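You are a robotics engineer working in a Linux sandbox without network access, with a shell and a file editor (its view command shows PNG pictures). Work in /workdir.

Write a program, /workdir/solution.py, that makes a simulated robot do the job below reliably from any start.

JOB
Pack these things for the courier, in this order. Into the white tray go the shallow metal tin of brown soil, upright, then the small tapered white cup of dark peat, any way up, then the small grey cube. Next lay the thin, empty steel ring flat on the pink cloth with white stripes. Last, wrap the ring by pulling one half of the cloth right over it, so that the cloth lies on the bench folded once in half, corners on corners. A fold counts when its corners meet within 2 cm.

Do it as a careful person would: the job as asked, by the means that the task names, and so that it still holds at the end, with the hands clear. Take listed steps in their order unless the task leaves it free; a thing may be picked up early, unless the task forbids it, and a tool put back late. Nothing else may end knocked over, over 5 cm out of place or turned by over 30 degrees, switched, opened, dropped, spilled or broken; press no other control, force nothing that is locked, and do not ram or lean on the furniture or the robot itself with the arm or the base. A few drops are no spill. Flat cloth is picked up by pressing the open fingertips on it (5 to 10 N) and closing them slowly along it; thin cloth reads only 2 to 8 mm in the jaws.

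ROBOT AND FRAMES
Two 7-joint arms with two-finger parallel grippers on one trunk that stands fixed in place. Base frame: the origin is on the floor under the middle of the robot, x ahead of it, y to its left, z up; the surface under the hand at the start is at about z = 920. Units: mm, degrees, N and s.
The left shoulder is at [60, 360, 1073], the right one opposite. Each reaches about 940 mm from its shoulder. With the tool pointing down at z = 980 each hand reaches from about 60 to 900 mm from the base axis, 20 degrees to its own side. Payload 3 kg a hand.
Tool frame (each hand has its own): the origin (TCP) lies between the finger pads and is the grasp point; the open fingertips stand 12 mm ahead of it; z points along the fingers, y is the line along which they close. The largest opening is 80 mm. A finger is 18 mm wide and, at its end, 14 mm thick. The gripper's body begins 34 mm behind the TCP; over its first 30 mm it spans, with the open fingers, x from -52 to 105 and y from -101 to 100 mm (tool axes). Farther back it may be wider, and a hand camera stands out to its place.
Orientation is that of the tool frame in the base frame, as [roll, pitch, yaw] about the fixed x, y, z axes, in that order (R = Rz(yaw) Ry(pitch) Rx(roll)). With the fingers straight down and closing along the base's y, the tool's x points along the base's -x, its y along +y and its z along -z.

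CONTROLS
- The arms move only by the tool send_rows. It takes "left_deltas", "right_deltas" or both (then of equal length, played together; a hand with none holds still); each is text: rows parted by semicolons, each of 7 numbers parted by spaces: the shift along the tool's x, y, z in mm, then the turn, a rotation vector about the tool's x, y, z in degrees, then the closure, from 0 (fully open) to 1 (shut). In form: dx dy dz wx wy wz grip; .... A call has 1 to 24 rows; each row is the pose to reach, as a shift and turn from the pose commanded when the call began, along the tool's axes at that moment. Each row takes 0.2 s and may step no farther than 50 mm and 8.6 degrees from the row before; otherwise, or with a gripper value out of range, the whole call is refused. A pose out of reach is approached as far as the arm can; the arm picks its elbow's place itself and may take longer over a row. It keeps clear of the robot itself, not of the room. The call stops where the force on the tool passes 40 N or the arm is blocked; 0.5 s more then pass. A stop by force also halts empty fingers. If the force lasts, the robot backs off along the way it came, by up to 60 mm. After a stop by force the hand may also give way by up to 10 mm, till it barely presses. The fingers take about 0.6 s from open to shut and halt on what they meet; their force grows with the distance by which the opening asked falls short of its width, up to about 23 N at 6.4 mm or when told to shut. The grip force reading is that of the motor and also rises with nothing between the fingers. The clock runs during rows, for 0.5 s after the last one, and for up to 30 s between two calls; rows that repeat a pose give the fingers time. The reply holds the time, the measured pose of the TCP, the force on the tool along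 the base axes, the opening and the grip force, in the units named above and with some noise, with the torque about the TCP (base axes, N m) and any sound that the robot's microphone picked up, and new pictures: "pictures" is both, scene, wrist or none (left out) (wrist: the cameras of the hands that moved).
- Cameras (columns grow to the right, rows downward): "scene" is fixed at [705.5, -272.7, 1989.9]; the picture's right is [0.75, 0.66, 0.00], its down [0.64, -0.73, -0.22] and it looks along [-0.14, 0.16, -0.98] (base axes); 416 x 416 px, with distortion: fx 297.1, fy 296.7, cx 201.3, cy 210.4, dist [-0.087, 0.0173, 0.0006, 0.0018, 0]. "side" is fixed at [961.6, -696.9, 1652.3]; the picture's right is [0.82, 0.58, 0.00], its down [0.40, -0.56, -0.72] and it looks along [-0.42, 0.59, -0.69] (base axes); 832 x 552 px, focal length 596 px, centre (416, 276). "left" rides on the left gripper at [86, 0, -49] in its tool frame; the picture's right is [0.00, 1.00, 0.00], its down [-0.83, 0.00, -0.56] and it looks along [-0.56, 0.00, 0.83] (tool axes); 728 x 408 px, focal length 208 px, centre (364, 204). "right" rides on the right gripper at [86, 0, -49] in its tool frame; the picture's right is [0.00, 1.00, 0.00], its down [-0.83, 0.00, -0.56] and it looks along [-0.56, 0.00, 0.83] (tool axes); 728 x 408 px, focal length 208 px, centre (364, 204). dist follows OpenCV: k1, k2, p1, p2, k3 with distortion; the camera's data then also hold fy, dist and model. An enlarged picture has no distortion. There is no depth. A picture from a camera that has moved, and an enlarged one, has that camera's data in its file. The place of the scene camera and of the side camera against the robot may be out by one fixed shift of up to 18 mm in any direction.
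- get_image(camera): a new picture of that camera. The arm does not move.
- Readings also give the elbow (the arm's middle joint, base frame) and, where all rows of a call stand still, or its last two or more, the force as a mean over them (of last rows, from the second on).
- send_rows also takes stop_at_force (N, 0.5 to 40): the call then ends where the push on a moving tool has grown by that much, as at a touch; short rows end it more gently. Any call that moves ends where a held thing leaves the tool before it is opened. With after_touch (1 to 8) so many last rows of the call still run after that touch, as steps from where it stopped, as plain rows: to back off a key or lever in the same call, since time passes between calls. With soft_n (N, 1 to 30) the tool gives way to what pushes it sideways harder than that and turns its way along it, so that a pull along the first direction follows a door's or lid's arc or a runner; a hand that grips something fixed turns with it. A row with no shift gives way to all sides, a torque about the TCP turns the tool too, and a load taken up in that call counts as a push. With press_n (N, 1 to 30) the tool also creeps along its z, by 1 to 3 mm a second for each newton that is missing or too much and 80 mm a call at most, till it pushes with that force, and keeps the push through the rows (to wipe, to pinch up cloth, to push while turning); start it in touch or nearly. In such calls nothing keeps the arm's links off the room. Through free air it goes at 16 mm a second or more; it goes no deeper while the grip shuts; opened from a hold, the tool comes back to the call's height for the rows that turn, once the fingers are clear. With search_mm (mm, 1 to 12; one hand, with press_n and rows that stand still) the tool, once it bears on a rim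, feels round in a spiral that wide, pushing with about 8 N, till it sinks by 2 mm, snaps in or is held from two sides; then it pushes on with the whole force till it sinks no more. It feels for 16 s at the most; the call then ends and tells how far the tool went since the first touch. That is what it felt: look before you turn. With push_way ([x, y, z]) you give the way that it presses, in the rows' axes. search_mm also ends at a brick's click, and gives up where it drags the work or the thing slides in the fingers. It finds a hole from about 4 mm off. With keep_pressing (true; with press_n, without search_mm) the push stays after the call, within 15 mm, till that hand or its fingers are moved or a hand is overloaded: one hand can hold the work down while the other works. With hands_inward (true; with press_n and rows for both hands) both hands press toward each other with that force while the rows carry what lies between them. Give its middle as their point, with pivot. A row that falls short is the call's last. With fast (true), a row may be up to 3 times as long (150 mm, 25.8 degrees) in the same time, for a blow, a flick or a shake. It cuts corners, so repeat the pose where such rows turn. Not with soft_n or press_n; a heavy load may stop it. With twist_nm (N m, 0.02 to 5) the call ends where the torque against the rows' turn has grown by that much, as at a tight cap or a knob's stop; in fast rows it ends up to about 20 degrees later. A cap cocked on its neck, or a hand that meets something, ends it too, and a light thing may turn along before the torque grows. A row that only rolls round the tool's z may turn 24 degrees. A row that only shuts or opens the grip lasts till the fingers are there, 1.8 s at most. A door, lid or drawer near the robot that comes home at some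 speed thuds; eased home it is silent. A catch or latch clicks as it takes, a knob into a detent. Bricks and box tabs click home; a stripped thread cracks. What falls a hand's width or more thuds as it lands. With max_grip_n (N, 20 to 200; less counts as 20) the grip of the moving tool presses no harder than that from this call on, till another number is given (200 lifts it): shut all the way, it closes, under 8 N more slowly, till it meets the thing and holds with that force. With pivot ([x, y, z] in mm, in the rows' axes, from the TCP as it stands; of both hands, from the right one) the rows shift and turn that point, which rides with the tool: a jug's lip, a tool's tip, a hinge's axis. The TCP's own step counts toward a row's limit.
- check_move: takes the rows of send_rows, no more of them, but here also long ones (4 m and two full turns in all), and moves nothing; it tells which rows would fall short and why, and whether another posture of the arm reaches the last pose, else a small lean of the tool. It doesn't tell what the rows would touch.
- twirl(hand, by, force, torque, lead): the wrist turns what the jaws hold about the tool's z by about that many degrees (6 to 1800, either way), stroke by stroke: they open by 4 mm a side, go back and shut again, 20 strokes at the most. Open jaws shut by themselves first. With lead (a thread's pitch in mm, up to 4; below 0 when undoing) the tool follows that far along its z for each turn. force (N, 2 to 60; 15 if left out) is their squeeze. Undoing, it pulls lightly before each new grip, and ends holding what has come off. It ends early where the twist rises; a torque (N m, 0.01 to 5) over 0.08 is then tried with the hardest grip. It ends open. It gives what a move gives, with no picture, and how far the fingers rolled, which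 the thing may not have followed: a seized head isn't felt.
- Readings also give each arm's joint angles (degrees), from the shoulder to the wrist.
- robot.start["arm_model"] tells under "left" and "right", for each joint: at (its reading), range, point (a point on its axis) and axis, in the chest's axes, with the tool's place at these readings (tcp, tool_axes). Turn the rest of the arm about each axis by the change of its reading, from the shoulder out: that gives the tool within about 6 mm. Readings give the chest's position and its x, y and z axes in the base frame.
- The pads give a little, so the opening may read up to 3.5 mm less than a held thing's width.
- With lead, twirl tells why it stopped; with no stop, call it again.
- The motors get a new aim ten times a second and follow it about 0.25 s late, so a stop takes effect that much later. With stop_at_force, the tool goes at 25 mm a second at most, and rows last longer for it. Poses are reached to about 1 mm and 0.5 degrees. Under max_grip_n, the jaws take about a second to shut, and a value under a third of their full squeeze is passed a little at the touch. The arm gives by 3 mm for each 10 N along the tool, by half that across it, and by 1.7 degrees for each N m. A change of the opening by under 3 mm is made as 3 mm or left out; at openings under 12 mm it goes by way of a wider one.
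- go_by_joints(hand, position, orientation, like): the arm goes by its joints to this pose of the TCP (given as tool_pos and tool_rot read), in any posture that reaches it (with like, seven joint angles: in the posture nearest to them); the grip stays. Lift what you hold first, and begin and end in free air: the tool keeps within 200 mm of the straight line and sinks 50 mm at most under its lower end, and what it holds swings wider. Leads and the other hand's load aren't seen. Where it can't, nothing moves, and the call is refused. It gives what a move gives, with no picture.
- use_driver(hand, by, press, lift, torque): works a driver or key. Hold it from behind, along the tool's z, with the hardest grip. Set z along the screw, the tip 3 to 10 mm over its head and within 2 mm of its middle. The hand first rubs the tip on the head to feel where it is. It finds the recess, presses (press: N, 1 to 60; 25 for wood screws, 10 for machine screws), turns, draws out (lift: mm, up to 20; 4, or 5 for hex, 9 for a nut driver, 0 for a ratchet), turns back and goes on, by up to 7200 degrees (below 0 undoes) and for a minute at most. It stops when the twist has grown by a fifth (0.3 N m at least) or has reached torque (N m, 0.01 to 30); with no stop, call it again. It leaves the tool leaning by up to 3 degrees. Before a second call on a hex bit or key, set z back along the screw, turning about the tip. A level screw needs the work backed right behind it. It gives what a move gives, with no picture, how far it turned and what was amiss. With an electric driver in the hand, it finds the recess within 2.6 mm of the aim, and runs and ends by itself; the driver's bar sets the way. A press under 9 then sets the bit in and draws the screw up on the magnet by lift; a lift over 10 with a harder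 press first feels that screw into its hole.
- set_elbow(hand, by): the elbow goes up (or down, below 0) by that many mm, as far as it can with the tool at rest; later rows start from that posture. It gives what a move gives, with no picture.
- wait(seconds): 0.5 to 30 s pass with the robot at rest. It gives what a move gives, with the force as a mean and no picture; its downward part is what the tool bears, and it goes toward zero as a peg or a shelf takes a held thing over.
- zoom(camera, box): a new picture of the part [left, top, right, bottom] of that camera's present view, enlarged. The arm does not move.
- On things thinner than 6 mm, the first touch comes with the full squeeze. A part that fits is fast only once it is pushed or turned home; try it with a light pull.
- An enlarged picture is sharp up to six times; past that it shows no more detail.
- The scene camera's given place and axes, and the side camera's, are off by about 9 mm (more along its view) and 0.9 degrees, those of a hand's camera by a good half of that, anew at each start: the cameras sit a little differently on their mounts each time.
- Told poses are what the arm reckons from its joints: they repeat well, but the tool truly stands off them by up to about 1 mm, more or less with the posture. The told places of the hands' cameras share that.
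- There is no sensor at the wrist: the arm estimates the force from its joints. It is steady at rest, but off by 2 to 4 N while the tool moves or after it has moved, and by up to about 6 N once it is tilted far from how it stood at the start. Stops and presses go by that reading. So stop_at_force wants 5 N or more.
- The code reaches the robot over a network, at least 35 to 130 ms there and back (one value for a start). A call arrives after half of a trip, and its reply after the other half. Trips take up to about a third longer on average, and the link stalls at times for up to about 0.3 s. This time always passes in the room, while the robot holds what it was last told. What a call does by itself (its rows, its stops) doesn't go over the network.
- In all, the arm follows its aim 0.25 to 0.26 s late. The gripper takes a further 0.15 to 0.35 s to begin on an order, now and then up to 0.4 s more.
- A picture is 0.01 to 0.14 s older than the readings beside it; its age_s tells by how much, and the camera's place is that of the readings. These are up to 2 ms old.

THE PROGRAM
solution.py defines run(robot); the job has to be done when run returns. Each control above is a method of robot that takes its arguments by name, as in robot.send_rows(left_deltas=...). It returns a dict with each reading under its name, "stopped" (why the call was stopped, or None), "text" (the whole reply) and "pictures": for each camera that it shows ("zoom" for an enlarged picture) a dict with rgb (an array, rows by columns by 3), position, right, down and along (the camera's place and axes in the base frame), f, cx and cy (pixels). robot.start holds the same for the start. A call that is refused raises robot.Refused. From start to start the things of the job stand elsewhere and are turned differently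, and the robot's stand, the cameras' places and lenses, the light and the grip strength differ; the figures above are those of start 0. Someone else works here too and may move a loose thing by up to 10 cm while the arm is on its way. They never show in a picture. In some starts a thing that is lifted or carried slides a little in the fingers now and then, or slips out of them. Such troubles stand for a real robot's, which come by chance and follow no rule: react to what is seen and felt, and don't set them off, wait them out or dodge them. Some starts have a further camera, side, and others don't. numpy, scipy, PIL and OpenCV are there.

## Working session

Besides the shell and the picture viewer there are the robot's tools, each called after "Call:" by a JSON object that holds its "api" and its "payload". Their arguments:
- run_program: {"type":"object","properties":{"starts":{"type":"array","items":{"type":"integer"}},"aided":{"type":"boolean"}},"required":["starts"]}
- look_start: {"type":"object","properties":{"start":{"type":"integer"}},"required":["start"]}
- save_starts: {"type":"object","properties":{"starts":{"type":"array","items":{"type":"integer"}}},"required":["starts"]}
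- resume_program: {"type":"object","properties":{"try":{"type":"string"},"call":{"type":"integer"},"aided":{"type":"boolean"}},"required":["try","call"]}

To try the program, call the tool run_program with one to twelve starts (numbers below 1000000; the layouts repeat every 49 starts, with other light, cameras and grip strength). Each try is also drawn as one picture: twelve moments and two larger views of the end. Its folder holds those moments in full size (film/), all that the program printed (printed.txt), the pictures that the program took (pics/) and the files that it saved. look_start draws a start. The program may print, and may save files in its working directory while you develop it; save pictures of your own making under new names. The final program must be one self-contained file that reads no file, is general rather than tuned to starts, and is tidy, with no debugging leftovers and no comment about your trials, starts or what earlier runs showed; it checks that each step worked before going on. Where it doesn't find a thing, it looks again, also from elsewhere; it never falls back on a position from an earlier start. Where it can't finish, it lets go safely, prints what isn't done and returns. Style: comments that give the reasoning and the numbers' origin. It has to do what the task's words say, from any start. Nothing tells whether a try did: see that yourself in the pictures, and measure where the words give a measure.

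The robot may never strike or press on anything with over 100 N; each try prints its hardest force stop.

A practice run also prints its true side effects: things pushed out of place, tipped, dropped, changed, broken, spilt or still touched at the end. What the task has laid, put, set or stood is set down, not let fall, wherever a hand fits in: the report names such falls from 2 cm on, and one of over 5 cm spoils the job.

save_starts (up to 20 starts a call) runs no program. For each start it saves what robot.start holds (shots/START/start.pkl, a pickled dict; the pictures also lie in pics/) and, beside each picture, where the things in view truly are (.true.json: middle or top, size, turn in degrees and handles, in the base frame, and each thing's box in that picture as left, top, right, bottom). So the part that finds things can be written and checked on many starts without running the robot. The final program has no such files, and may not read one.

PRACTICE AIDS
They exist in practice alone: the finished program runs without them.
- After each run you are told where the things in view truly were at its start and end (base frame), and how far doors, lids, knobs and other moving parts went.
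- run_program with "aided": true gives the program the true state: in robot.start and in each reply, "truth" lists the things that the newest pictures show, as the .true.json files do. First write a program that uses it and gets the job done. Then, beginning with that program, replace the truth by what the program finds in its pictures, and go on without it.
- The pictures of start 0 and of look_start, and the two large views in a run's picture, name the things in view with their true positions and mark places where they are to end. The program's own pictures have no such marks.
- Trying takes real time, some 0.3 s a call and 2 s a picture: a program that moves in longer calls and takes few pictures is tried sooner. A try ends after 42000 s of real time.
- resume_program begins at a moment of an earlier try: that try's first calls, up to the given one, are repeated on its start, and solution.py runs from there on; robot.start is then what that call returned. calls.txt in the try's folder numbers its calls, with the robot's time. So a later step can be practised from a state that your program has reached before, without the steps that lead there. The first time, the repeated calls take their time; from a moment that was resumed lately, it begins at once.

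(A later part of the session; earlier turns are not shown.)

```bash
cd /workdir; sed -n 1,330p dev/e_job.py
```

```text
# ---------------------------------------------------------------- the job

# A score is the share of an outline that shows as an edge. Stray edges line up with under half of it.
FOUND, SURE = 0.47, 0.55
ALIKE = 0.8  # two looks at one face of the cube agree by 0.9 or more, two different faces by about 0.7 at most
FOLD_MISS = 20  # from the job sheet
GRIP_REACH = 905  # from the shoulder, at a tilt of 40
PARK = {hand: np.array([330, 480 * SIDE[hand], 1220, -45 * SIDE[hand], 10, 80.0]) for hand in HANDS}
# Two stands for the first look, counted from the cloth's middle. They turn the cameras every
# way, which is what tells a mount's errors from the cloth's place.
STANDS = [{"left": (0, 180, 1260, -90, 25, 80), "right": (10, -300, 1260, 20, 15, 80)},
          {"left": (-120, 490, 1270, -10, 12, 80), "right": (0, -80, 1260, 90, 25, 80)}]


class Job:
    def __init__(self, robot):
        self.rig = Rig(robot)
        self.fixed = [Column(hand) for hand in HANDS]
        self.things = {}
        self.cloth = self.rail = None
        self.ground = None  # the hull of what stands on the bench
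        self.cube_top = None  # the marks on the face that the cube had up
        self.way = None  # the way in which the cloth's free half will go

    # ---- looking

    def obstacles(self, without=None):
        return self.fixed + [thing for kind, thing in self.things.items() if kind != without]

    def ways(self, goals):
        """The moves, one after another, that take the hands to these poses without their meeting."""
        rig = self.rig
        for least in (150, 0) if rig.knocks else (0, 150):  # after a knock they rather keep high
            paths = {hand: route(hand, rig.pose[hand], goal, self.obstacles(), least) for hand, goal in goals.items()}
            singly = [{hand: path} for hand, path in paths.items()]
            for stages in [[paths]] + [singly, singly[::-1]] * (len(paths) - 1):
                if rig.can_follow(*stages):
                    return stages
        raise Trouble("the arms find no way there")

    def go(self, goals):
        """Take empty hands to their poses. A hand that is given none gets out of the way."""
        rig = self.rig
        goals = {hand: unwound(hand, goals.get(hand, PARK[hand])) for hand in sorted(HANDS, key=goals.__contains__)}
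        for _ in range(3):
            left = {hand: goal for hand, goal in goals.items() if abs(goal - rig.pose[hand]).max() > 5}
            if not left or all(rig.tried(stage) for stage in self.ways(left)):
                return
        raise Trouble("the arms are held up on their way")

    def carry_route(self, hand, kind, load, start, end, before=()):
        """The lowest way that the arm can follow with a load, from one pose to just over another."""
        above = opened(at_height(end, end[2] + CARRY - (kind is not RING) * (TRAY_FLOOR - BENCH)), 0)
        for least in (0, 60, 100, 150):
            path = route(hand, start, above, self.obstacles(kind), least, load, self.ground)
            if self.rig.can_follow({hand: [*before, start, *path, end]}):
                return path
        raise Trouble(f"the arm finds no way for the {kind.name}")

    def look(self, middle, *hands):
        return [self.rig.view(hand) for hand in hands] + [self.rig.scene_view(middle, 230)]

    def note(self, thing):
        """Keep a thing's place. What lies in the tray goes along with it."""
        tray = self.things.get(TRAY)
        inside = tray and {kind: other for kind, other in {**self.things, thing.kind: thing}.items()
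                           if kind is not TRAY and tray.beside(other.xy) < 0}
        if inside and thing.kind is TRAY:
            turn = wrap(thing.yaw - tray.yaw, TRAY.period)
            for kind, other in inside.items():
                xy = thing.xy + spin(turn) @ (other.xy - tray.xy)
                self.things[kind] = replace(other, xy=xy, yaw=other.yaw + turn)
        self.things[thing.kind] = replace(thing, foot=TRAY_FLOOR if thing.kind in (inside or ()) else BENCH)

    def update(self, views, middle, held=None):
        """Note where the things near this place are now. Returns the kinds that were seen."""
        seen = []
        for kind in sorted(self.things, key=lambda kind: kind is not TRAY):
            old = self.things[kind]
            if kind != held and old.beside(middle) < 200:
                others = [thing for thing in self.things.values() if thing.kind != held]
                new = spot(old.kind, views, old.xy, 125, others, old.foot)
                log("  update", kind.name, new.xy, new.yaw, new.score, new.xy - old.xy)
                # A lying thing's outline is plainer, and other edges mimic it better.
                needed, share = (SURE, 0.5) if old.kind.lying else (FOUND, 0.85)
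                if new.score > needed:
                    self.note(new)
                    seen.append(kind)
                # What is mostly hidden matches poorly, but still about the best where it was.
                elif spot(old.kind, views, old.xy, 4, [], old.foot).score > max(0.18, share * new.score):
                    log("    still there")
                    seen.append(kind)
        return seen

    def look_round(self):
        """Look at the cloth from all sides till the cameras agree on it. Returns the views and its middle."""
        rig = self.rig
        views = [rig.view(hand, rig.reading["pictures"][hand]) for hand in HANDS]
        views.append(rig.scene_view(AREA_MIDDLE, 450))
        for _ in range(3):
            for stand in STANDS:
                corners = pink_corners(views, AREA_MIDDLE, AREA_HALF, 3)
                middle = AREA_MIDDLE if corners is None else corners.mean(0)
                rig.tried({hand: [drawn_in(hand, np.r_[middle, 0, 0, 0, 0] + pose)] for hand, pose in stand.items()})
                views += [rig.view(hand) for hand in HANDS] + [rig.scene_view(AREA_MIDDLE, 450)]
            if calibrate(views, middle):
                return views, middle
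            views = views[-3:]  # the cloth may have been moved between two looks
        raise Trouble("the cameras do not agree on the cloth")

    def survey(self):
        """Calibrate the cameras, and find the cloth, the things and what is in the way."""
        rig = self.rig
        views, middle = self.look_round()
        self.cloth = Cloth(views, middle)
        log("corners", self.cloth.corners.ravel())
        self.rail = rail = find_rail([view for view in views if view.camera is not rig.cameras["scene"]])
        log(rail)
        for kind in (TRAY, TIN, CUBE, RING, CUP):  # the cup, as the easiest to mistake, comes last
            thing = spot(kind, views, AREA_MIDDLE, AREA_HALF, self.things.values())
            log("  found", thing.kind.name, thing.xy, thing.yaw, thing.score)
            if thing.score > FOUND:
                self.things[kind] = thing
        known = [thing.beside for thing in self.things.values()] + ([rail.gap] if rail else [])
        known.append(lambda cells: norm(cells[..., :2] - middle) - 200)
        self.fixed += ([rail] if rail else []) + find_clutter(views, known)
        standing = [*self.things.values(), *([rail] if rail else [])]
        self.ground = ConvexHull([*self.cloth.corners, *(thing.xy for thing in standing)])

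    def look_down(self, place, number=0):
        """Look at a place from high up; with each number from another side."""
        hand = HANDS[int(place[1] < 0)]
        way = place - SHOULDER[hand][:2]
        stand = SHOULDER[hand][:2] + way * np.clip(norm(way), 330, 600) / norm(way)
        with suppress(Trouble):  # from wherever the hand gets to, it still sees much
            # With a tilt of 25 the camera looks nearly straight down, from 60 mm beside the TCP.
            self.go({hand: np.r_[stand, 1150, bearing(way) - SIDE[hand] * 45 * (number % 3), 25, 80]})
        return self.look(place, hand)

    def best_match(self, kind, views, place):
        """The best match round a place for a thing, however it lies. A socket on the rail is none."""
        matches = [spot(shape, views, place, 190, self.things.values()) for shape in SHAPES.get(kind, [kind])]
        matches = [thing for thing in matches if not self.rail or self.rail.gap(np.r_[thing.xy, BENCH]) > 0]
        return max(matches, key=lambda thing: thing.score, default=Thing(kind, place))

    def search(self, kind):
        """Look for a thing, standing or fallen: round its last place, then all over the bench."""
        places = [self.things[kind].xy] if kind in self.things else []
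        views, doubtful = [], []
        for number, place in enumerate([*places, *places, *grid((450, 750), (300, 0, -300))]):
            views += self.look_down(place, number)
            self.update(views[-2:], place, kind)
            thing = self.best_match(kind, views, place)
            log("  search", kind.name, thing.kind.lying, thing.kind.rim, thing.xy, thing.yaw, thing.score)
            # Seen from one side only, a glare can pass for a thing.
            if thing.score > (FOUND if number else SURE):
                return self.note(thing)
            doubtful += [thing] if number else []
        # White on white, a lying cup shows only its shaded side: a third of its outline.
        if kind == CUP and TRAY in self.things:
            thing = spot(LYING_CUP, views, self.things[TRAY].xy, 70, self.things.values())
            log("  in tray", thing.xy, thing.score)
            if thing.score > 0.32:
                print("The cup is nowhere else, and shows faintly at the tray.")
                return self.note(thing)
        thing = max(doubtful, key=lambda thing: thing.score)
        # From high up, metal that mirrors the cloth shows as little. The look from near by will tell.
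        if thing.score < (0.32 if thing.kind.lying else 0.4):
            raise Trouble(f"the {kind.name} is not to be seen")
        print(f"The {kind.name} shows only faintly.")
        return self.note(thing)

    def in_place(self, kind):
        thing = self.things[kind]
        if kind is RING:
            fold = self.fold()
            along, across = (thing.xy - fold.ring_place()) @ spin(bearing(fold.way))
            return -7 < along < 12 and abs(across) < 25  # off the crease, but not much farther than planned
        return not thing.kind.upset and self.things[TRAY].beside(thing.points()).max() < 0

    # ---- moving things

    def places(self, kind):
        """Where the thing may be set down, and the seats that it has to leave free."""
        if kind is RING:
            return np.r_[self.fold().ring_place(), BENCH + 1][None], []
        tray = self.things[TRAY]
        packed = [self.things[other] for other in list(SEATS)[:list(SEATS).index(kind)]]
        later = list(SEATS)[len(packed) + 1:]
        chosen = seats(tray, self.cloth.middle, packed)
        return tray_places(tray, kind), [chosen[other] for other in later]

    def draw_ring_nearer(self):
        rig, ring = self.rig, self.things[RING]
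        hand, hook, drawn = best_hook(ring, self.obstacles(RING))
        self.go({hand: at_height(hook, hook[2] + 30)})
        rig.lower(hand, hook)
        rig.play({hand: steps([rig.pose[hand], at_height(drawn, rig.pose[hand][2])], GENTLE)}, stop_at_force=10)
        self.rise(hand, RING)
        if RING not in self.update(self.look(ring.xy, hand), ring.xy):
            self.search(RING)

    def stand_tin_up(self):
        """Stand it on the cloth, the one place that is sure to have room for a leaning hand."""
        tin = self.things[TIN]
        hand, pose = best_peek(tin, (tin.yaw, tin.yaw + 180), self.obstacles(TIN))
        self.go({hand: pose})
        views = self.look(tin.xy, hand)
        seen = self.update(views, tin.xy)
        if TIN not in seen or self.things[TIN].score < FOUND or norm(self.things[TIN].xy - tin.xy) > 25:
            return self.search(TIN)
        tin = soil_ahead(self.things[TIN], views[0]) if tin.kind is LYING_TIN else self.things[TIN]
        hand, held, grip, end = best_righting(tin, self.cloth.middle, self.obstacles(TIN))
        self.go({hand: at_height(grip, pose[2])})
        with suppress(Trouble):  # the next look tells whether it worked
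            self.take(hand, held, grip)
        self.unload(hand, held, end)
        if held is ENDWISE_TIN or held is UPTURNED_TIN:  # it should lie on its side now, and is best seen from near by
            return self.note(Thing(LYING_TIN, end[:2], end[3] + 90 * (held is ENDWISE_TIN)))
        self.search(TIN)

    def next_cube_move(self, failed):
        """Go over the cube. Returns a hand, its grip and a pose that help to right it; None if it is upright."""
        hand, grip = self.approach(CUBE, failed)
        cube, middle, obstacles = self.things[CUBE], self.cloth.middle, self.obstacles(CUBE)
        top = likeness(self.cube_top, cube_marks(self.rig.view(hand), cube, cube.yaw, 0))
        log("cube top", top, cube.xy, cube.yaw, cube.score)
        if top > ALIKE:
            return None
        if norm(cube.xy - middle) > 60:  # on the cloth there is room to look and to lean on all sides
            end = best_set_down(hand, cube, grip, np.r_[middle, CLOTH_TOP][None], obstacles, [])[1]
            if end is None:
                raise Trouble("there is no room for the cube on the cloth")
            return hand, grip, end
        sides = {}
        for yaw in cube.yaw + np.arange(0, 360, 90):
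            hand, pose = best_peek(cube, [yaw], obstacles)
            self.go({hand: pose})
            sides[yaw + 180] = likeness(self.cube_top, cube_marks(self.rig.view(hand), cube, yaw, -90))
            log("cube side", yaw, sides[yaw + 180])
            if sides[yaw + 180] > ALIKE:
                break
        # If no side is the old top, that is underneath, and any roll brings it to a side.
        hand, _, grip, end = best_righting(replace(cube, yaw=max(sides, key=sides.get)), middle, obstacles)
        self.go({hand: at_height(grip, pose[2])})
        return hand, grip, end

    def turn_cube_back(self):
        """The cube may have tumbled in its fall. Roll it till the face that was on top is there again."""
        failed = []
        for _ in range(7):  # a move into the open, two rolls, the last look, and three to spare
            try:
                move = self.next_cube_move(failed)
            except Trouble as trouble:
                log("cube trouble", trouble)
                break
            if move is None:
                return
            hand, grip, end = move
            print("The cube lies on another face than it did.")
            try:
                self.take(hand, CUBE, grip)
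            except Trouble:
                failed.append((hand, grip))
            self.unload(hand, CUBE, end)
            self.search(CUBE)
        print("Not sure that the cube is the same way up as before; it is packed as it lies.")

    def approach(self, kind, failed):
        """Bring a hand over the thing and see that it is still there. Returns the hand and its grip.

        Grips that the arm can't make are added to the failed ones.
        """
        for _ in range(10):
            planned = self.things[kind]
            if kind is RING and min(norm(planned.xy - SHOULDER[hand][:2]) for hand in HANDS) > GRIP_REACH:
                self.draw_ring_nearer()
                continue
            if planned.kind.upset:
                self.stand_tin_up()
                continue
            places, reserved = self.places(kind)
            barred = [(hand, grip[4]) for hand, grip in failed if planned.beside(grip) < 0]
            hand, grip, end = best_transfer(planned, places, self.obstacles(kind), reserved, barred)
            log("approach", kind.name, hand, grip, end)
            try:
                self.go({hand: at_height(grip, planned.foot + kind.height + HOVER)})
                self.carry_route(hand, kind, load_points(planned, grip), at_height(grip, grip[2] + CARRY), end, [grip])
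            except Trouble:
                failed.append((hand, grip))
                continue
            if kind not in self.update(self.look(planned.xy, hand), planned.xy):
                self.search(kind)
                continue
            thing = self.things[kind]
            shift = np.r_[thing.xy - planned.xy, 0, wrap(thing.yaw - planned.yaw, kind.period or 360), 0, 0]
            # The plan leaves room for small shifts. A lying cup's yaw is known only to 10 degrees.
            if norm(shift[:2]) < 8 and abs(shift[3]) < 8 + 10 * thing.kind.lying:
                return hand, grip + shift
        raise Trouble(f"could not get over the {kind.name}")

    def take(self, hand, kind, grip):
        rig = self.rig
        if rig.lower(hand, grip) > 3:
            raise Trouble(f"the hand met something on its way down to the {kind.name}")
        width = rig.jaws(hand, 0, max_grip_n=20 if kind is RING else 200)  # the thin ring gives
        log("width", width)
        # The pads give by up to 3.5 mm, and the cup is gripped under its rim or, lying, by its ends.
        if not -8 < width - 2 * kind.half[1] < (14 if kind is LYING_CUP else 4):
            raise Trouble(f"the jaws read {width:.0f} mm, which is not the {kind.name}")
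        rig.load[hand] = load_points(self.things[kind], grip)
        self.carry(hand, kind, [opened(at_height(grip, grip[2] + CARRY), 0)], GENTLE)

    def carry(self, hand, kind, path, pace):
        self.rig.move({hand: path}, pace)
        if self.rig.width(hand) < kind.half[1]:
            raise Trouble(f"the {kind.name} slipped out of the fingers")

    def carry_to(self, hand, kind, pose):
        rig = self.rig
        self.carry(hand, kind, self.carry_route(hand, kind, rig.load[hand], rig.pose[hand], pose), STEADY)

    def put(self, hand, kind, grip):
        """Carry the thing to its place, see that the place is still there, and set it down."""
        rig, thing = self.rig, self.things[kind]
        stepped_back, felt = False, []
        for _ in range(6):
            places, reserved = self.places(kind)
            pose = best_set_down(hand, thing, grip, places, self.obstacles(kind), reserved + felt)[1]
            if pose is None:
```

```bash
cd /workdir; sed -n 330,640p dev/e_job.py
```

```text
            if pose is None:
                raise Trouble(f"there is no room to set the {kind.name} down")
            log("put", pose)
            self.carry_to(hand, kind, pose)
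            views = self.look(pose[:2], hand)
            seen = self.update(views, pose[:2], kind)
            if kind is RING and not self.cloth_in_place(views):
                self.find_cloth(views)
            elif kind is not RING and TRAY not in seen and not stepped_back:
                self.carry_to(hand, kind, grip)  # the arm may hide the tray: step back for a clear view
                stepped_back = TRAY in self.update(self.look(pose[:2], hand), pose[:2], kind)
                if not stepped_back:
                    raise Lost("the tray is not where it was")
                continue
            if norm(self.places(kind)[0].mean(0) - places.mean(0)) > 5:
                stepped_back = False
                continue
            above = rig.pose[hand].copy()
            short = rig.lower(hand, opened(at_height(pose, pose[2] - 1), 0))
            log("short", short)
            if rig.width(hand) < kind.half[1]:
                raise Trouble(f"the {kind.name} slipped out of the fingers")
            if short < 18:  # it may have slid down in the fingers; the tray's rim is 26 mm high
                self.note(holding(thing, grip, pose))
                return self.release(hand, kind, pose[5])
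            felt.append(replace(holding(thing, grip, pose), kind=PEG))  # something unseen lies there
            self.carry(hand, kind, [above], GENTLE)
        raise Trouble(f"the place for the {kind.name} is not clear")

    def release(self, hand, kind, opening):
        rig = self.rig
        rig.jaws(hand, max(opening, rig.width(hand) + 8), max_grip_n=200)
        rig.load[hand] = None
        self.rise(hand, kind)

    def rise(self, hand, kind):
        pose = self.rig.pose[hand]
        self.rig.move({hand: [at_height(pose, max(pose[2], BENCH + kind.height + HOVER + 10))]}, (15, 3, 80))

    def unload(self, hand, kind, pose):
        """Set down at this pose what the hand still holds, if anything, and draw back."""
        rig = self.rig
        if rig.load[hand] is not None and rig.width(hand) > kind.half[1]:
            with suppress(Trouble):
                self.carry(hand, kind, [at_height(rig.pose[hand], max(pose[2] + CARRY, rig.pose[hand][2]))], GENTLE)
                self.carry_to(hand, kind, pose)
                rig.lower(hand, opened(pose, 0))
            if rig.width(hand) > kind.half[1] and rig.pose[hand][2] > pose[2] + 18:
                raise Trouble(f"the {kind.name} can't be set down")
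        if rig.load[hand] is not None:
            self.note(replace(self.things[kind], xy=rig.pose[hand][:2].copy()))
        if rig.width(hand) < kind.half[1]:  # empty jaws open only once they are clear of the thing
            self.rise(hand, kind)
        self.release(hand, kind, pose[5])

    def bring(self, kind):
        """One step of the packing: do it, look at the result, and do it again if need be."""
        for needed in (TRAY, kind):
            if needed not in self.things:
                self.search(needed)
        failed = []
        for _ in range(8):
            if self.in_place(kind):
                return
            hand, grip = self.approach(kind, failed)
            if self.in_place(kind):  # so the look from near by says
                return
            kind = self.things[kind].kind  # as it stands or lies now
            if kind is CUBE and self.cube_top is None:
                self.cube_top = cube_marks(self.rig.view(hand), self.things[CUBE], self.things[CUBE].yaw, 0)
            try:
                self.take(hand, kind, grip)
                self.put(hand, kind, grip)
            except Trouble as trouble:
                print(f"Trying again: {trouble}.")
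                lifted = self.rig.load[hand] is not None
                slipped = lifted and self.rig.width(hand) < kind.half[1]
                if not slipped and not isinstance(trouble, Lost):
                    failed.append((hand, grip))
                self.unload(hand, kind, grip)  # back where it came from
                self.search(TRAY if isinstance(trouble, Lost) else kind)
                if lifted and kind is CUBE and self.way is None:  # later the cloth isn't free for it
                    self.turn_cube_back()
                continue
            place = self.things[kind].xy
            seen = self.update(self.look(place, hand), place)
            if kind not in seen:
                self.search(kind)
            elif kind is not RING and TRAY not in seen:
                self.search(TRAY)
        if not self.in_place(kind):
            raise Trouble(f"the {kind.name} would not stay where it was put")

    def pack(self, kind):
        """Put a thing into the tray. Before and after, see to any that should be there and isn't."""
        for due in 2 * list(SEATS)[:list(SEATS).index(kind) + 1]:
            self.bring(due)

    def check_tray(self):
        """A last look at the tray, as the arms have worked beside it since it was packed."""
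        place = self.things[TRAY].xy
        seen = self.update(self.look_down(place), place)
        for kind in (TRAY, *SEATS):
            if kind not in seen:
                self.search(kind)
        self.pack(CUBE)

    def lay_ring(self):
        self.choose_fold()
        self.bring(RING)

    # ---- the cloth

    def cloth_in_place(self, views):
        shift = self.cloth.shift(views, self.cloth.middle, 190)
        return shift is not None and norm(shift) < 6

    def find_cloth(self, views=()):
        """Measure the cloth anew, from both sides with the hands that are free."""
        rig, middle = self.rig, self.cloth.middle
        free = [hand for hand in HANDS if rig.load[hand] is None]
        aside = 170 if len(free) == 2 else 300  # clear of a hand that holds the ring over the cloth
        for yaw in (90, 45):  # in any one picture a finger may hide a corner
            for hand in free:
                pose = np.r_[middle + (0, SIDE[hand] * aside), 1260, -SIDE[hand] * yaw, 25, 80]
                rig.tried({hand: route(hand, rig.pose[hand], drawn_in(hand, pose), self.obstacles())})
            views = [*views, *self.look(middle, *free)]
        cloth = Cloth(views, middle)
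        log("cloth found", cloth.corners.ravel(), cloth.sides)
        # With a side out by more than the fold may miss by, a pull would only crumple it.
        if abs(cloth.sides - self.cloth.sides.mean()).max() > FOLD_MISS:
            raise Trouble("the cloth no longer lies open and flat")
        self.cloth = cloth

    def choose_fold(self):
        """Choose the easiest fold that the two arms can make without meeting."""
        options = []
        for fold in folds(self.cloth.corners):
            ends = {hand: fold.ends(hand, self.obstacles(RING)) for hand in HANDS}
            # Of two that are alike, rather the one toward the robot.
            options.append((sum(end[0] for end in ends.values()) + 0.1 * fold.way[0], fold, ends))
        options.sort(key=lambda option: option[0])
        for cost, fold, ends in options + options[:1]:
            self.way = fold.way
            log("fold option", cost, fold.way)
            if self.rig.can_follow({hand: [at_height(PARK[hand], 1250)] for hand in HANDS},
                                   {hand: [at_height(ends[hand][1], BENCH + 90)] for hand in HANDS},
                                   {hand: fold.arc(*ends[hand][1:], 0, 180)[::6] for hand in HANDS}):
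                return

    def fold(self):
        return max(folds(self.cloth.corners), key=lambda fold: fold.way @ self.way)

    def over_corners(self):
        """Bring both hands over their corners and measure these from near by. Returns the fold."""
        for _ in range(3):
            fold = self.fold()
            self.go({hand: at_height(fold.ends(hand, self.obstacles(RING))[1], BENCH + 90) for hand in HANDS})
            views = self.look(fold.middle, *HANDS)
            self.update(views, fold.middle)
            if not self.cloth_in_place(views):
                self.find_cloth()
            elif not self.in_place(RING):
                self.bring(RING)
            else:
                for hand in HANDS:
                    edge = fold.pose(hand, fold.source[hand], 0, 0, 0, 0)[:2]
                    fold.inset[hand] -= self.cloth.bulge(views, edge, -fold.way)
                log("insets", fold.inset)
                return fold
        raise Trouble("the cloth and the ring do not lie still")

    def press(self, openings, force):
        """Press the fingertips of both hands on the cloth, for one row at each of these openings."""
        return self.rig.play({hand: np.array([opened(self.rig.pose[hand], opening) for opening in openings])
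                              for hand in HANDS}, press_n=force)

    def pinch(self, opening):
        """Press the open fingertips on the cloth and shut them slowly along it."""
        self.press([opening] * 5, 7)
        openings = [*np.linspace(opening, 0, 9)[1:], 0]
        for _ in range(3):  # a call that is cut short leaves the jaws ajar, and their width then tells nothing
            if not self.press(openings, 7):
                return
            openings = [0] * 4

    def holds_cloth(self):
        log("widths", [self.rig.width(hand) for hand in HANDS])
        return all(self.rig.width(hand) > 0.9 for hand in HANDS)  # thin cloth reads 2 mm or more

    def swing(self, fold, ends, first, last):
        self.rig.play({hand: steps([self.rig.pose[hand], *fold.arc(*ends[hand], first, last)], STEADY)
                       for hand in HANDS})

    def smooth(self, fold):
        """Let go, stroke the tabs open with the rear fingers, press their bends flat and draw the edge straight."""
        rig, wide = self.rig, fold.STROKE_OPENING
        start = {hand: rig.pose[hand].copy() for hand in HANDS}

        def move(pace, *points):
            rig.move({hand: [np.r_[pose[:2] + along * fold.way, fold.PINCH_Z + up, pose[3:5], wide]
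                             for along, up in points] for hand, pose in start.items()}, pace)

        # The rear fingertip goes from 20 mm behind the TCP onto the bend, 6 mm over the lower layer.
        move((10, 3, 12), (0, fold.RELEASE_Z - fold.PINCH_Z))
        move((14, 3, 30), (0, 6), (fold.STROKE, 6))
        self.press([wide] * 4, 7)
        # The lower layer is taut between the hands, so only the slack upper one goes along with them.
        rig.play({hand: np.linspace(pose, pose + np.r_[SIDE[hand] * fold.SPREAD * fold.left, 0, 0, 0, 0], 5)[1:]
                  for hand, pose in rig.pose.items()}, press_n=5)
        rig.move({hand: [at_height(pose, BENCH + 80)] for hand, pose in rig.pose.items()}, (20, 3, 30))

    def pull_over(self):
        """One try at the fold. Returns it with its corners as last seen, or None if a grip failed."""
        rig, fold = self.rig, self.over_corners()
        ends = {hand: fold.ends(hand, self.obstacles(RING))[1:] for hand in HANDS}
        log("fold", ends)
        rig.move({hand: [at_height(ends[hand][0], fold.PINCH_Z + 4)] for hand in HANDS}, STEADY)
        self.pinch(fold.OPENING)
        if self.holds_cloth():
            self.swing(fold, ends, 20, 90)
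        if self.holds_cloth():
            # The pinch drags the cloth along, by nearly half of the jaws' opening.
            views = self.look(fold.middle, *HANDS)
            for hand in HANDS:
                shift = self.cloth.shift(views, fold.target[hand])
                shift = -12 * fold.way if shift is None else shift
                ends[hand][1][:2] += shift
                fold.target[hand] = fold.target[hand] + shift
            self.swing(fold, ends, 100, 180)
        if self.holds_cloth():
            self.smooth(fold)
            return fold
        # Lay the cloth open again with whichever hand still has it.
        pinch, release = ends["left"]
        gone = np.clip((rig.pose["left"] - pinch)[:2] @ fold.way / norm((release - pinch)[:2]), 0, 1)
        if gone > 0.02:
            self.swing(fold, ends, np.degrees(np.arccos(1 - 2 * gone)), 20)
            rig.move({hand: [opened(at_height(ends[hand][0], fold.RELEASE_Z), 0)] for hand in HANDS}, STEADY)
        rig.move({hand: [opened(rig.pose[hand], 30), opened(at_height(rig.pose[hand], BENCH + 80), 30)]
                  for hand in HANDS}, (20, 3, 12))
        return None

    def check_fold(self, fold):
        """Measure by how much the corners on each side miss each other, and see that the ring is hidden."""
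        # The hands go back along their arc, which is known to be clear, to halfway down the sides.
        rig = self.rig
        rig.tried({hand: [fold.pose(hand, fold.target[hand], -70, BENCH + 160, *rig.pose[hand][4:])] for hand in HANDS})
        views = self.look(fold.middle + 75 * fold.way, *HANDS)
        for hand in HANDS:
            outward, target = SIDE[hand] * fold.left, fold.target[hand]
            corner = cloth_corner(views, target, outward + fold.way)
            beyond = pink_reach(views, target - 150 * fold.way - 35 * outward, -fold.way, 40)
            if corner is None or beyond is None:
                raise Trouble(f"the fold is not to be seen on the {hand}")
            # The outline shows only a top corner that sticks out. One that falls short is given away by
            # the crease: of the side's length, what isn't in the lower layer or the bend (4 mm) is on top.
            out = np.maximum([(corner - target) @ fold.way, (corner - target) @ outward], 0)
            over = self.cloth.sides.mean() - 4 - 2 * (150 + beyond)
            log("  over", over, "outline", corner - target)
            miss = max(norm(out), abs(over))
            if miss > FOLD_MISS:
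                raise Trouble(f"the cloth's corners on the {hand} miss each other by {miss:.0f} mm")
        if spot(RING, views, self.things[RING].xy, 125, []).score > FOUND:
            raise Trouble("the ring is not covered")

    def wrap_ring(self):
        for _ in range(4):
            if fold := self.pull_over():
                return self.check_fold(fold)
            print("Trying again: a hand lost the cloth.")
            self.find_cloth()
        raise Trouble("the fingers would not hold the cloth")

    def let_go(self):
        """Set down whatever is still held, open the jaws and raise the hands."""
        rig = self.rig
        for hand in HANDS:
            if rig.pose[hand][5] == 0:
                short = rig.lower(hand, at_height(rig.pose[hand], BENCH + 18))
                if short > 3 and not rig.reading["stopped"]:
                    print(f"The {hand} hand can't set down what it holds, and keeps hold of it.")
                    continue
                rig.jaws(hand, min(rig.width(hand) + 20, 80))
            if rig.pose[hand][2] < BENCH + 150:
                rig.play({hand: steps([rig.pose[hand], at_height(rig.pose[hand], BENCH + 170)], STEADY)})


def run(robot):
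    job = Job(robot)
    todo = [("finding the things", job.survey),
            ("the tin into the tray", lambda: job.pack(TIN)),
            ("the cup into the tray", lambda: job.pack(CUP)),
            ("the cube into the tray", lambda: job.pack(CUBE)),
            ("the ring onto the cloth", job.lay_ring),
            ("the fold over the ring", job.wrap_ring),
            ("the last look at the tray", job.check_tray)]
    try:
        while todo:
            todo[0][1]()
            print(f"Done: {todo.pop(0)[0]}.")
    except Exception as trouble:  # whatever went wrong, the hands still have to let go
        log(__import__("traceback").format_exc())
        print(f"Not done: {'; '.join(name for name, _ in todo)}. Reason: {trouble}.")
    job.let_go()
```

```bash
cd /workdir; cat dev/d_plan.py
```

```text
# ---------------------------------------------------------------- planning

HOPELESS = 80  # a cost that means a collision of some millimetres, or a pose out of reach
GRAZE = 25  # the cost of a gap of 1 mm; any nearer, a finger may catch the wall that a fallen thing lies at
HOVER = 45  # from this far over a thing the hand's camera sees all of its top
CARRY = 45  # a load's foot goes this far over the bench: 15 mm over the tray's rim
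TILTS = (0, 10, 20, 30, 40, -10, -15, -20, -30)  # leaning clears the rail and lengthens the reach


def crowding(points, obstacles, margin=5.0):
    """A cost for each set of points: 30 for a touch, and a third of that for each margin more."""
    return sum(30 * np.exp(-obstacle.gap(points).min(-1) / margin) for obstacle in obstacles)


def arm_crowding(hand, poses, obstacles, margin=5.0, load=None):
    """The crowding of the hand and the forearm at each pose, the bench's share included."""
    points = hand_points(poses[:, 5].max())
    body = carried(np.vstack(BODY), poses)
    bench = 30 * np.exp((BENCH - body[..., 2].min(-1)) / margin)
    points = carried(points if load is None else np.vstack([points, load]), poses)
    standing = [obstacle for obstacle in obstacles if not isinstance(obstacle, Column)]
    return bench + crowding(points, obstacles, margin) + crowding(forearm(hand, poses), standing, margin)


def grip_crowding(hand, grips, kind, obstacles):
    """At a grip the room that the fingers sweep counts too, or they might close over the tray's thin wall."""
    swept = np.vstack(fingers(2 * kind.half[1]) + fingers(2 * kind.half[1] + 14))
    return arm_crowding(hand, grips, obstacles, load=swept)


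def cheapest(poses, costs, rest):
    """The best pose, with its cost. The dear rest of the cost is reckoned only where it can matter."""
    order, best = np.argsort(costs), (np.inf, None)
    for start in range(0, len(order), 100):
        batch = order[start:start + 100]
        if costs[batch[0]] > min(best[0], HOPELESS):
            break
        totals = costs[batch] + rest(poses[batch])
        if totals.min() < min(best[0], HOPELESS):
            best = totals.min(), poses[batch[totals.argmin()]]
    return best


def best_grip(hand, thing, tilt, obstacles):
    """The best pose with this tilt for taking hold of a thing, with its cost."""
    kind = thing.kind
    # Beside the rail a thing may be taken off its middle, and one with sides also a little askew:
    # the jaws then turn it square.
    if kind.period:
        side, skew, offset = grid(range(0, 360, 90), range(-20, 21, 5), range(-20, 21, 5)).T
        yaw, slant = thing.yaw + side + skew, np.radians(abs(skew))
        # A lying cup is rather taken across its axis. Its ends slant, so it is 12 mm longer in the jaws.
        endwise = kind.lying * (side % 180 > 0)
        width = 2 * (kind.half[1] / np.cos(slant) + (abs(offset) + 9) * np.tan(slant)) + 12 * endwise
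        costs = 0.25 * abs(skew) + 0.05 * offset ** 2 + 12 * endwise  # held off its middle, it may swing out
        costs += HOPELESS * ((width > 70) | kind.lying & (abs(offset) > 5))
    else:
        yaw, offset = grid(range(0, 360, 10), (-6, 0, 6)).T
        width, costs = np.full(len(yaw), 2 * kind.half[1]), abs(offset)
    lean = np.radians(abs(tilt))
    floor = thing.foot
    # The cube is tall enough to be taken over the tray's rim, where the jaws can't catch the wall along with it.
    if kind is CUBE and any(isinstance(tray, Thing) and tray.kind is TRAY and tray.gap(thing.points()).min() < 25
                            for tray in obstacles):
        floor = BENCH + TRAY.height
    z = max(thing.foot + kind.grip, floor + 12 * np.cos(lean) + 9.5 * np.sin(lean) + 4)  # the tips stay 4 mm up
    poses = np.c_[thing.xy + offset[:, None] * heading(yaw), np.tile([z, 0, tilt], (len(yaw), 1)),
                  np.minimum(width + 16, 80)]
    poses[:, 3] = yaw
    poses = unwound(hand, poses)
    # With the camera's side down, the camera sees the thing at a poor angle.
    costs = costs + strain(hand, poses) + max(0.06 * tilt, -0.2 * tilt) + 0.004 * abs(twist(hand, poses))

    def rest(batch):
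        tight = grip_crowding(hand, batch, kind, obstacles)
        tight += HOPELESS * kind.lying * (tight > GRAZE)
        return tight + crowding(carried(np.vstack(BODY), batch), [thing], 2.5)

    return cheapest(poses, costs, rest)


def holding(thing, grip, pose):
    """The thing as it stands when the hand that took it at the grip is at this pose."""
    turn = pose[3] - grip[3]
    return replace(thing, xy=pose[:2] + spin(turn) @ (thing.xy - grip[:2]), yaw=thing.yaw + turn,
                   foot=thing.foot + pose[2] - grip[2])


def load_points(thing, grip):
    return (thing.points() - grip[:3]) @ axes(grip)


def best_set_down(hand, thing, grip, places, obstacles, reserved):
    """The best pose, with its cost, for setting a held thing down on one of the places.

    The tilt stays that of the grip, so the thing stays upright. The reserved things aren't
    there yet: the fingers may use their room, the thing may not.
    """
    number, turn = grid(range(len(places)), range(0, 360, 15)).T
    offset = norm(thing.xy - grip[:2]) * heading(bearing(thing.xy - grip[:2]) + turn)
    poses = np.tile(opened(grip, 2 * thing.kind.half[1] + 10), (len(turn), 1))
    poses[:, :2] = places[number.astype(int), :2] - offset
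    poses[:, 2] += places[0, 2] - thing.foot
    poses[:, 3] += turn
    poses = unwound(hand, poses)
    load = load_points(thing, grip)
    tips = np.vstack(fingers(poses[0, 5]))[::2]
    costs = (strain(hand, poses) + 0.006 * abs(poses[:, 3] - grip[3])
             + crowding(carried(load, poses), [*obstacles, *reserved], 4)
             + 0.5 * crowding(carried(tips, poses), obstacles, 4))
    return cheapest(poses, costs, lambda batch: arm_crowding(hand, batch, obstacles, 4))


def best_transfer(thing, places, obstacles, reserved, barred):
    """The hand, the grip and the pose for setting down that serve best together."""
    grips = [(*best_grip(hand, thing, tilt, obstacles), hand) for hand in HANDS for tilt in TILTS
             if (hand, tilt) not in barred]
    best = (np.inf, None)
    for cost, grip, hand in sorted(grips, key=lambda option: option[0]):
        cost += 0.02 * max(0, -SIDE[hand] * thing.xy[1])  # each hand rather keeps to its side
        if cost < best[0] - 1:
            more, end = best_set_down(hand, thing, grip, places, obstacles, reserved)
            best = min(best, (cost + more, hand, grip, end), key=lambda option: option[0])
    if best[1] is None:
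        raise Trouble(f"no hand has the room and the reach for the {thing.kind.name}")
    return best[1:]


def best_peek(thing, yaws, obstacles):
    """The hand and the pose over a fallen thing, at one of these yaws. The camera sees the side that faces it."""
    def cost(option):
        hand, pose = option
        return strain(hand, pose) + arm_crowding(hand, pose[None], obstacles)[0]

    return min(((hand, unwound(hand, np.r_[thing.xy, thing.foot + thing.kind.height + HOVER, yaw, 0, 80]))
                for hand in HANDS for yaw in yaws), key=cost)


def best_righting(thing, place, obstacles):
    """The hand, the shape between its jaws, the grip and the pose for setting a thing down with its x upward.

    The jaws take it across and swing it about their own line, as far as the hand clears the bench.
    The tin tips onto its base past 25 degrees, the cube past 45; the farther it is swung, the softer it settles.
    From upside down the tin takes two goes, and the first has to pass 65 degrees to lay it on its side.
    Where it has rolled against something, the first go only carries it into the open, by its ends.
    """
    swings = [(180, -15, 50), (180, 0, 50), (0, 40, -25), (0, 20, -25)]  # the camera's side, and two tilts
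    if thing.kind is CUBE:
        swings = [(180, -25, 50), (0, 50, -25)]
    elif thing.kind is UPTURNED_TIN:
        swings = [(side, *tilts) for side in range(0, 360, 20) for tilts in ((-25, 50), (50, -25))]
    elif thing.kind is LYING_TIN:
        swings += [(side, tilt, tilt) for side in (90, 270) for tilt in (-15, 0, 20)]
    options = []
    # A higher grip clears the tray's rim, but holds less surely.
    for hand, (side, tilt, swung), higher in itertools.product(HANDS, swings, (0, 5, 10)):
        held = ENDWISE_TIN if swung == tilt else thing.kind
        grip = np.r_[thing.xy, thing.foot + held.grip + higher, thing.yaw + side, tilt, 2 * held.half[1] + 14]
        z = CLOTH_TOP + higher + (held.grip if held is ENDWISE_TIN else 25)
        poses = unwound(hand, [grip, *(np.r_[place, z, yaw, swung, 80] for yaw in range(0, 360, 15))])
        tight = grip_crowding(hand, poses[:1], held, obstacles)[0]
        if tight < GRAZE:
            costs = strain(hand, poses) + 0.006 * abs(poses[:, 3] - poses[0, 3]) - 0.1 * abs(swung - tilt)
            ends = costs[1:] + arm_crowding(hand, poses[1:], obstacles)
            cost = costs[0] + tight + ends.min() + 2 * higher + 10 * (held is ENDWISE_TIN)
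            options.append((cost, hand, held, poses[0], poses[1 + ends.argmin()]))
    cost, *best = min(options, key=lambda option: option[0], default=[np.inf])
    log("righting", cost, best[:1], [b.half for b in best[1:2]], best[2:])
    if cost > HOPELESS:
        raise Trouble(f"the {thing.kind.name} has fallen where no hand can stand it up")
    return best


def route(hand, start, goal, obstacles, least=0, load=None, ground=None):
    """A path from pose to pose, as low and short as leaves room: up, across by one bend, and down.

    It rises by least or more. A load rather stays over the ground, a hull known to be bench.
    """
    way = goal - start
    aside = heading(bearing(way) + 90)
    rises = [rise for rise in (0, 15, 35, 60, 100, 150) if rise >= least]
    options = []
    for rise, along, swerve, turn in grid(rises, (0.2, 0.5, 0.8), range(-150, 151, 50), (0, 0.5, 1)):
        z = min(start[2], goal[2]) + rise
        bend = np.r_[start[:2] + along * way[:2] + swerve * aside, max(z, start[2] + along * way[2]),
                     start[3:5] + turn * way[3:5], goal[5]]
        path = [at_height(start, max(start[2], z)), bend, at_height(goal, max(goal[2], z)), goal]
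        legs = np.diff([start, *path], axis=0)
        cost = 0.15 * np.maximum(norm(legs[:, :3]) / STEADY[0], norm(legs[:, 3:5]) / STEADY[1]).sum() + 0.02 * rise
        if load is not None:  # what slips falls far from a height, and farther past the bench's edge
            cost += 0.3 * rise + max(0, (ground.equations @ np.r_[bend[:2], 1]).max())
        options.append((cost, path))
    ends = np.array([start, goal])  # what is tight there can't be helped
    tight, strained = arm_crowding(hand, ends, obstacles, 7, load).max(), strain(hand, ends).max()
    best = (np.inf, None)
    for cost, path in sorted(options, key=lambda option: option[0]):
        if cost > best[0] - 1:
            break
        poses = steps(path[:3], (20, 12, 80))
        crowd = arm_crowding(hand, poses, obstacles, 7, load)
        cost += max(crowd.max() - tight, 0) + 0.1 * crowd.sum() + 3 * max(strain(hand, poses).max() - strained, 0)
        best = min(best, (cost, path), key=lambda option: option[0])
    return best[1]


def best_hook(ring, obstacles):
    """The hand and the two poses for hooking a fingertip into a far ring and drawing it nearer."""
    options = []
    for hand in HANDS:
        way = ring.xy - SHOULDER[hand][:2]
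        # By the arm's model, a tilt of 50 gives the longest reach that keeps the hand off the bench:
        # 930 mm. The tips' lower edge, 15 mm under the TCP, then dips 8 mm in behind the near wall.
        reach = min(norm(way) - 18, 928)
        poses = unwound(hand, [np.r_[SHOULDER[hand][:2] + (reach - drawn) * unit(way), BENCH + RING.height + 7,
                                     bearing(way) + 180, 50, 0] for drawn in (0, 30, 60)])
        # The forearm lies low then, and must not pass over the tray's load.
        cost = arm_crowding(hand, poses, obstacles).max() + 2 * (norm(way) - 18 - reach)
        options.append((cost, hand, poses[0], poses[-1]))
    cost, *best = min(options, key=lambda option: option[0])
    if cost > HOPELESS / 2:
        raise Trouble("the ring lies out of reach")
    return best


# Seats in the tray's frame. They leave each thing about 10 mm all round, and its fingers too.
SEATS = {TIN: (0, -36), CUP: (-45, 28), CUBE: (45, 28)}


def seats(tray, away, packed):
    """The things at their seats, mirrored to suit what is packed and keep the tall cube from a place."""
    def mirrored(signs):
        return {kind: Thing(kind, tray.xy + spin(tray.yaw) @ (seat * signs), tray.yaw, TRAY_FLOOR)
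                for kind, seat in SEATS.items()}

    def cost(things):
        return 5 * sum(norm(things[thing.kind].xy - thing.xy) for thing in packed) - norm(things[CUBE].xy - away)

    return min(map(mirrored, grid((-1, 1), (-1, 1))), key=cost)


def tray_places(tray, kind):
    """Places on the tray's floor where the thing fits."""
    room = np.subtract(TRAY.half, TRAY_WALL + kind.half[0] + 5)
    places = tray.xy + grid(*(np.linspace(-half, half, int(half / 4) + 1) for half in room)) @ spin(tray.yaw).T
    return np.c_[places, np.full(len(places), TRAY_FLOOR)]


class Fold:
    """One way of folding: for each hand, the corner that it takes and the one that this goes onto."""
    # The jaws close across the edge. The outer fingertip has to stand 0 to 7 mm on the cloth: with
    # less the cloth pleats, with more the tab that the pinch turns over won't open again.
    OPENING, EDGE_INSET = 28, 17
    SIDE_INSET = 30  # nearer to the side, the corner curls over
    # The fingertips, 12 mm below the TCP, pinch on the cloth, and let go high enough for the tab to
    # drop out. The cloth that hangs from them then lays the pinched spot 18 mm ahead of the TCP.
    PINCH_Z, RELEASE_Z, LEAD = CLOTH_TOP + 12, CLOTH_TOP + 25, 18
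    # The jaws then open to 40 mm and go on by this much, so that the rear finger strokes the tab flat.
    STROKE, STROKE_OPENING = 47, 40
    SPREAD = 8  # arched over the ring, the upper half draws each of its corners in by about this much
    ARC = 105  # the free half is 135 mm long; a lower arc leaves it slack, so the other half lies still

    def __init__(self, source, target):
        self.source, self.target = dict(zip(HANDS, source)), dict(zip(HANDS, target))
        self.middle = np.mean([source, target], (0, 1))
        self.inset = dict.fromkeys(HANDS, self.EDGE_INSET)  # of the pinch, from the corner
        # Cloth is never quite square, and doesn't shear: a half can only be mirrored in a crease.
        # The corners miss least if that is halfway between square to the sides and along the edges.
        along = unit(np.sum(target - source, 0))
        edge = unit(source[0] + target[0] - source[1] - target[1])
        self.way = unit(2 * along - (along @ edge) * edge)
        self.left = unit(edge - (edge @ self.way) * self.way)

    def mirrored(self, place):
        return place - 2 * ((place - self.middle) @ self.way) * self.way

    def pose(self, hand, corner, along, z, tilt, opening):
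        """A pose by a corner, with the jaws closing along the fold's way and the camera outward."""
        outward = SIDE[hand] * self.left
        xy = corner + along * self.way - self.SIDE_INSET * outward
        return unwound(hand, np.r_[xy, z, bearing(-outward), tilt, opening])

    def ends(self, hand, obstacles):
        """The cost, and the poses of the pinch and the release at the tilts that suit them best."""
        def best(corner, along, z, dislike, stroke):
            poses, strokes = (
                np.array([self.pose(hand, *place, tilt, opening) for tilt in range(-20, 21, 5)])
                for *place, opening in ((corner, along, z, self.OPENING),
                                        (corner + stroke, along, self.PINCH_Z, self.STROKE_OPENING)))
            costs = dislike * abs(poses[:, 4]) + np.max(
                [strain(hand, part) + arm_crowding(hand, part, obstacles) for part in (poses, strokes)], 0)
            return costs.min(), poses[costs.argmin()]

        source, inset = self.source[hand], self.inset[hand]
        cost, pinch = best(source, inset, self.PINCH_Z, 0.4, 0)
        stroke = self.STROKE * self.way + self.SPREAD * SIDE[hand] * self.left
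        more, release = best(self.mirrored(source), -inset - self.LEAD, self.RELEASE_Z, 0.2, stroke)
        return cost + more, pinch, release

    def arc(self, pinch, release, first, last):
        """Poses along the arc from one angle to another, with the jaws shut."""
        angles = np.radians(np.linspace(first, last, int(abs(last - first) / 10) + 1))[:, None]
        poses = pinch + (release - pinch) * (1 - np.cos(angles)) / 2
        poses[:, 2] += self.ARC * np.sin(angles[:, 0])
        poses[:, 5] = 0
        return poses

    def ring_place(self):
        """On the half that stays, with its side 10 mm from the crease.

        There the cloth rises for the bend anyway. Nearer to the edge, the ring pulls the corners in.
        """
        return self.middle + (RING.half[0] + 10) * self.way


def folds(corners):
    """The ways of folding for which the hands stand side by side, each on its own side."""
    for i in range(4):
        a, b, c, d = np.roll(corners, i, 0)
        source, target = np.array([[a, b], [d, c]] if a[1] > b[1] else [[b, a], [c, d]])
        if abs(bearing(source[0] - source[1]) - 90) < 60:
            yield Fold(source, target)
```

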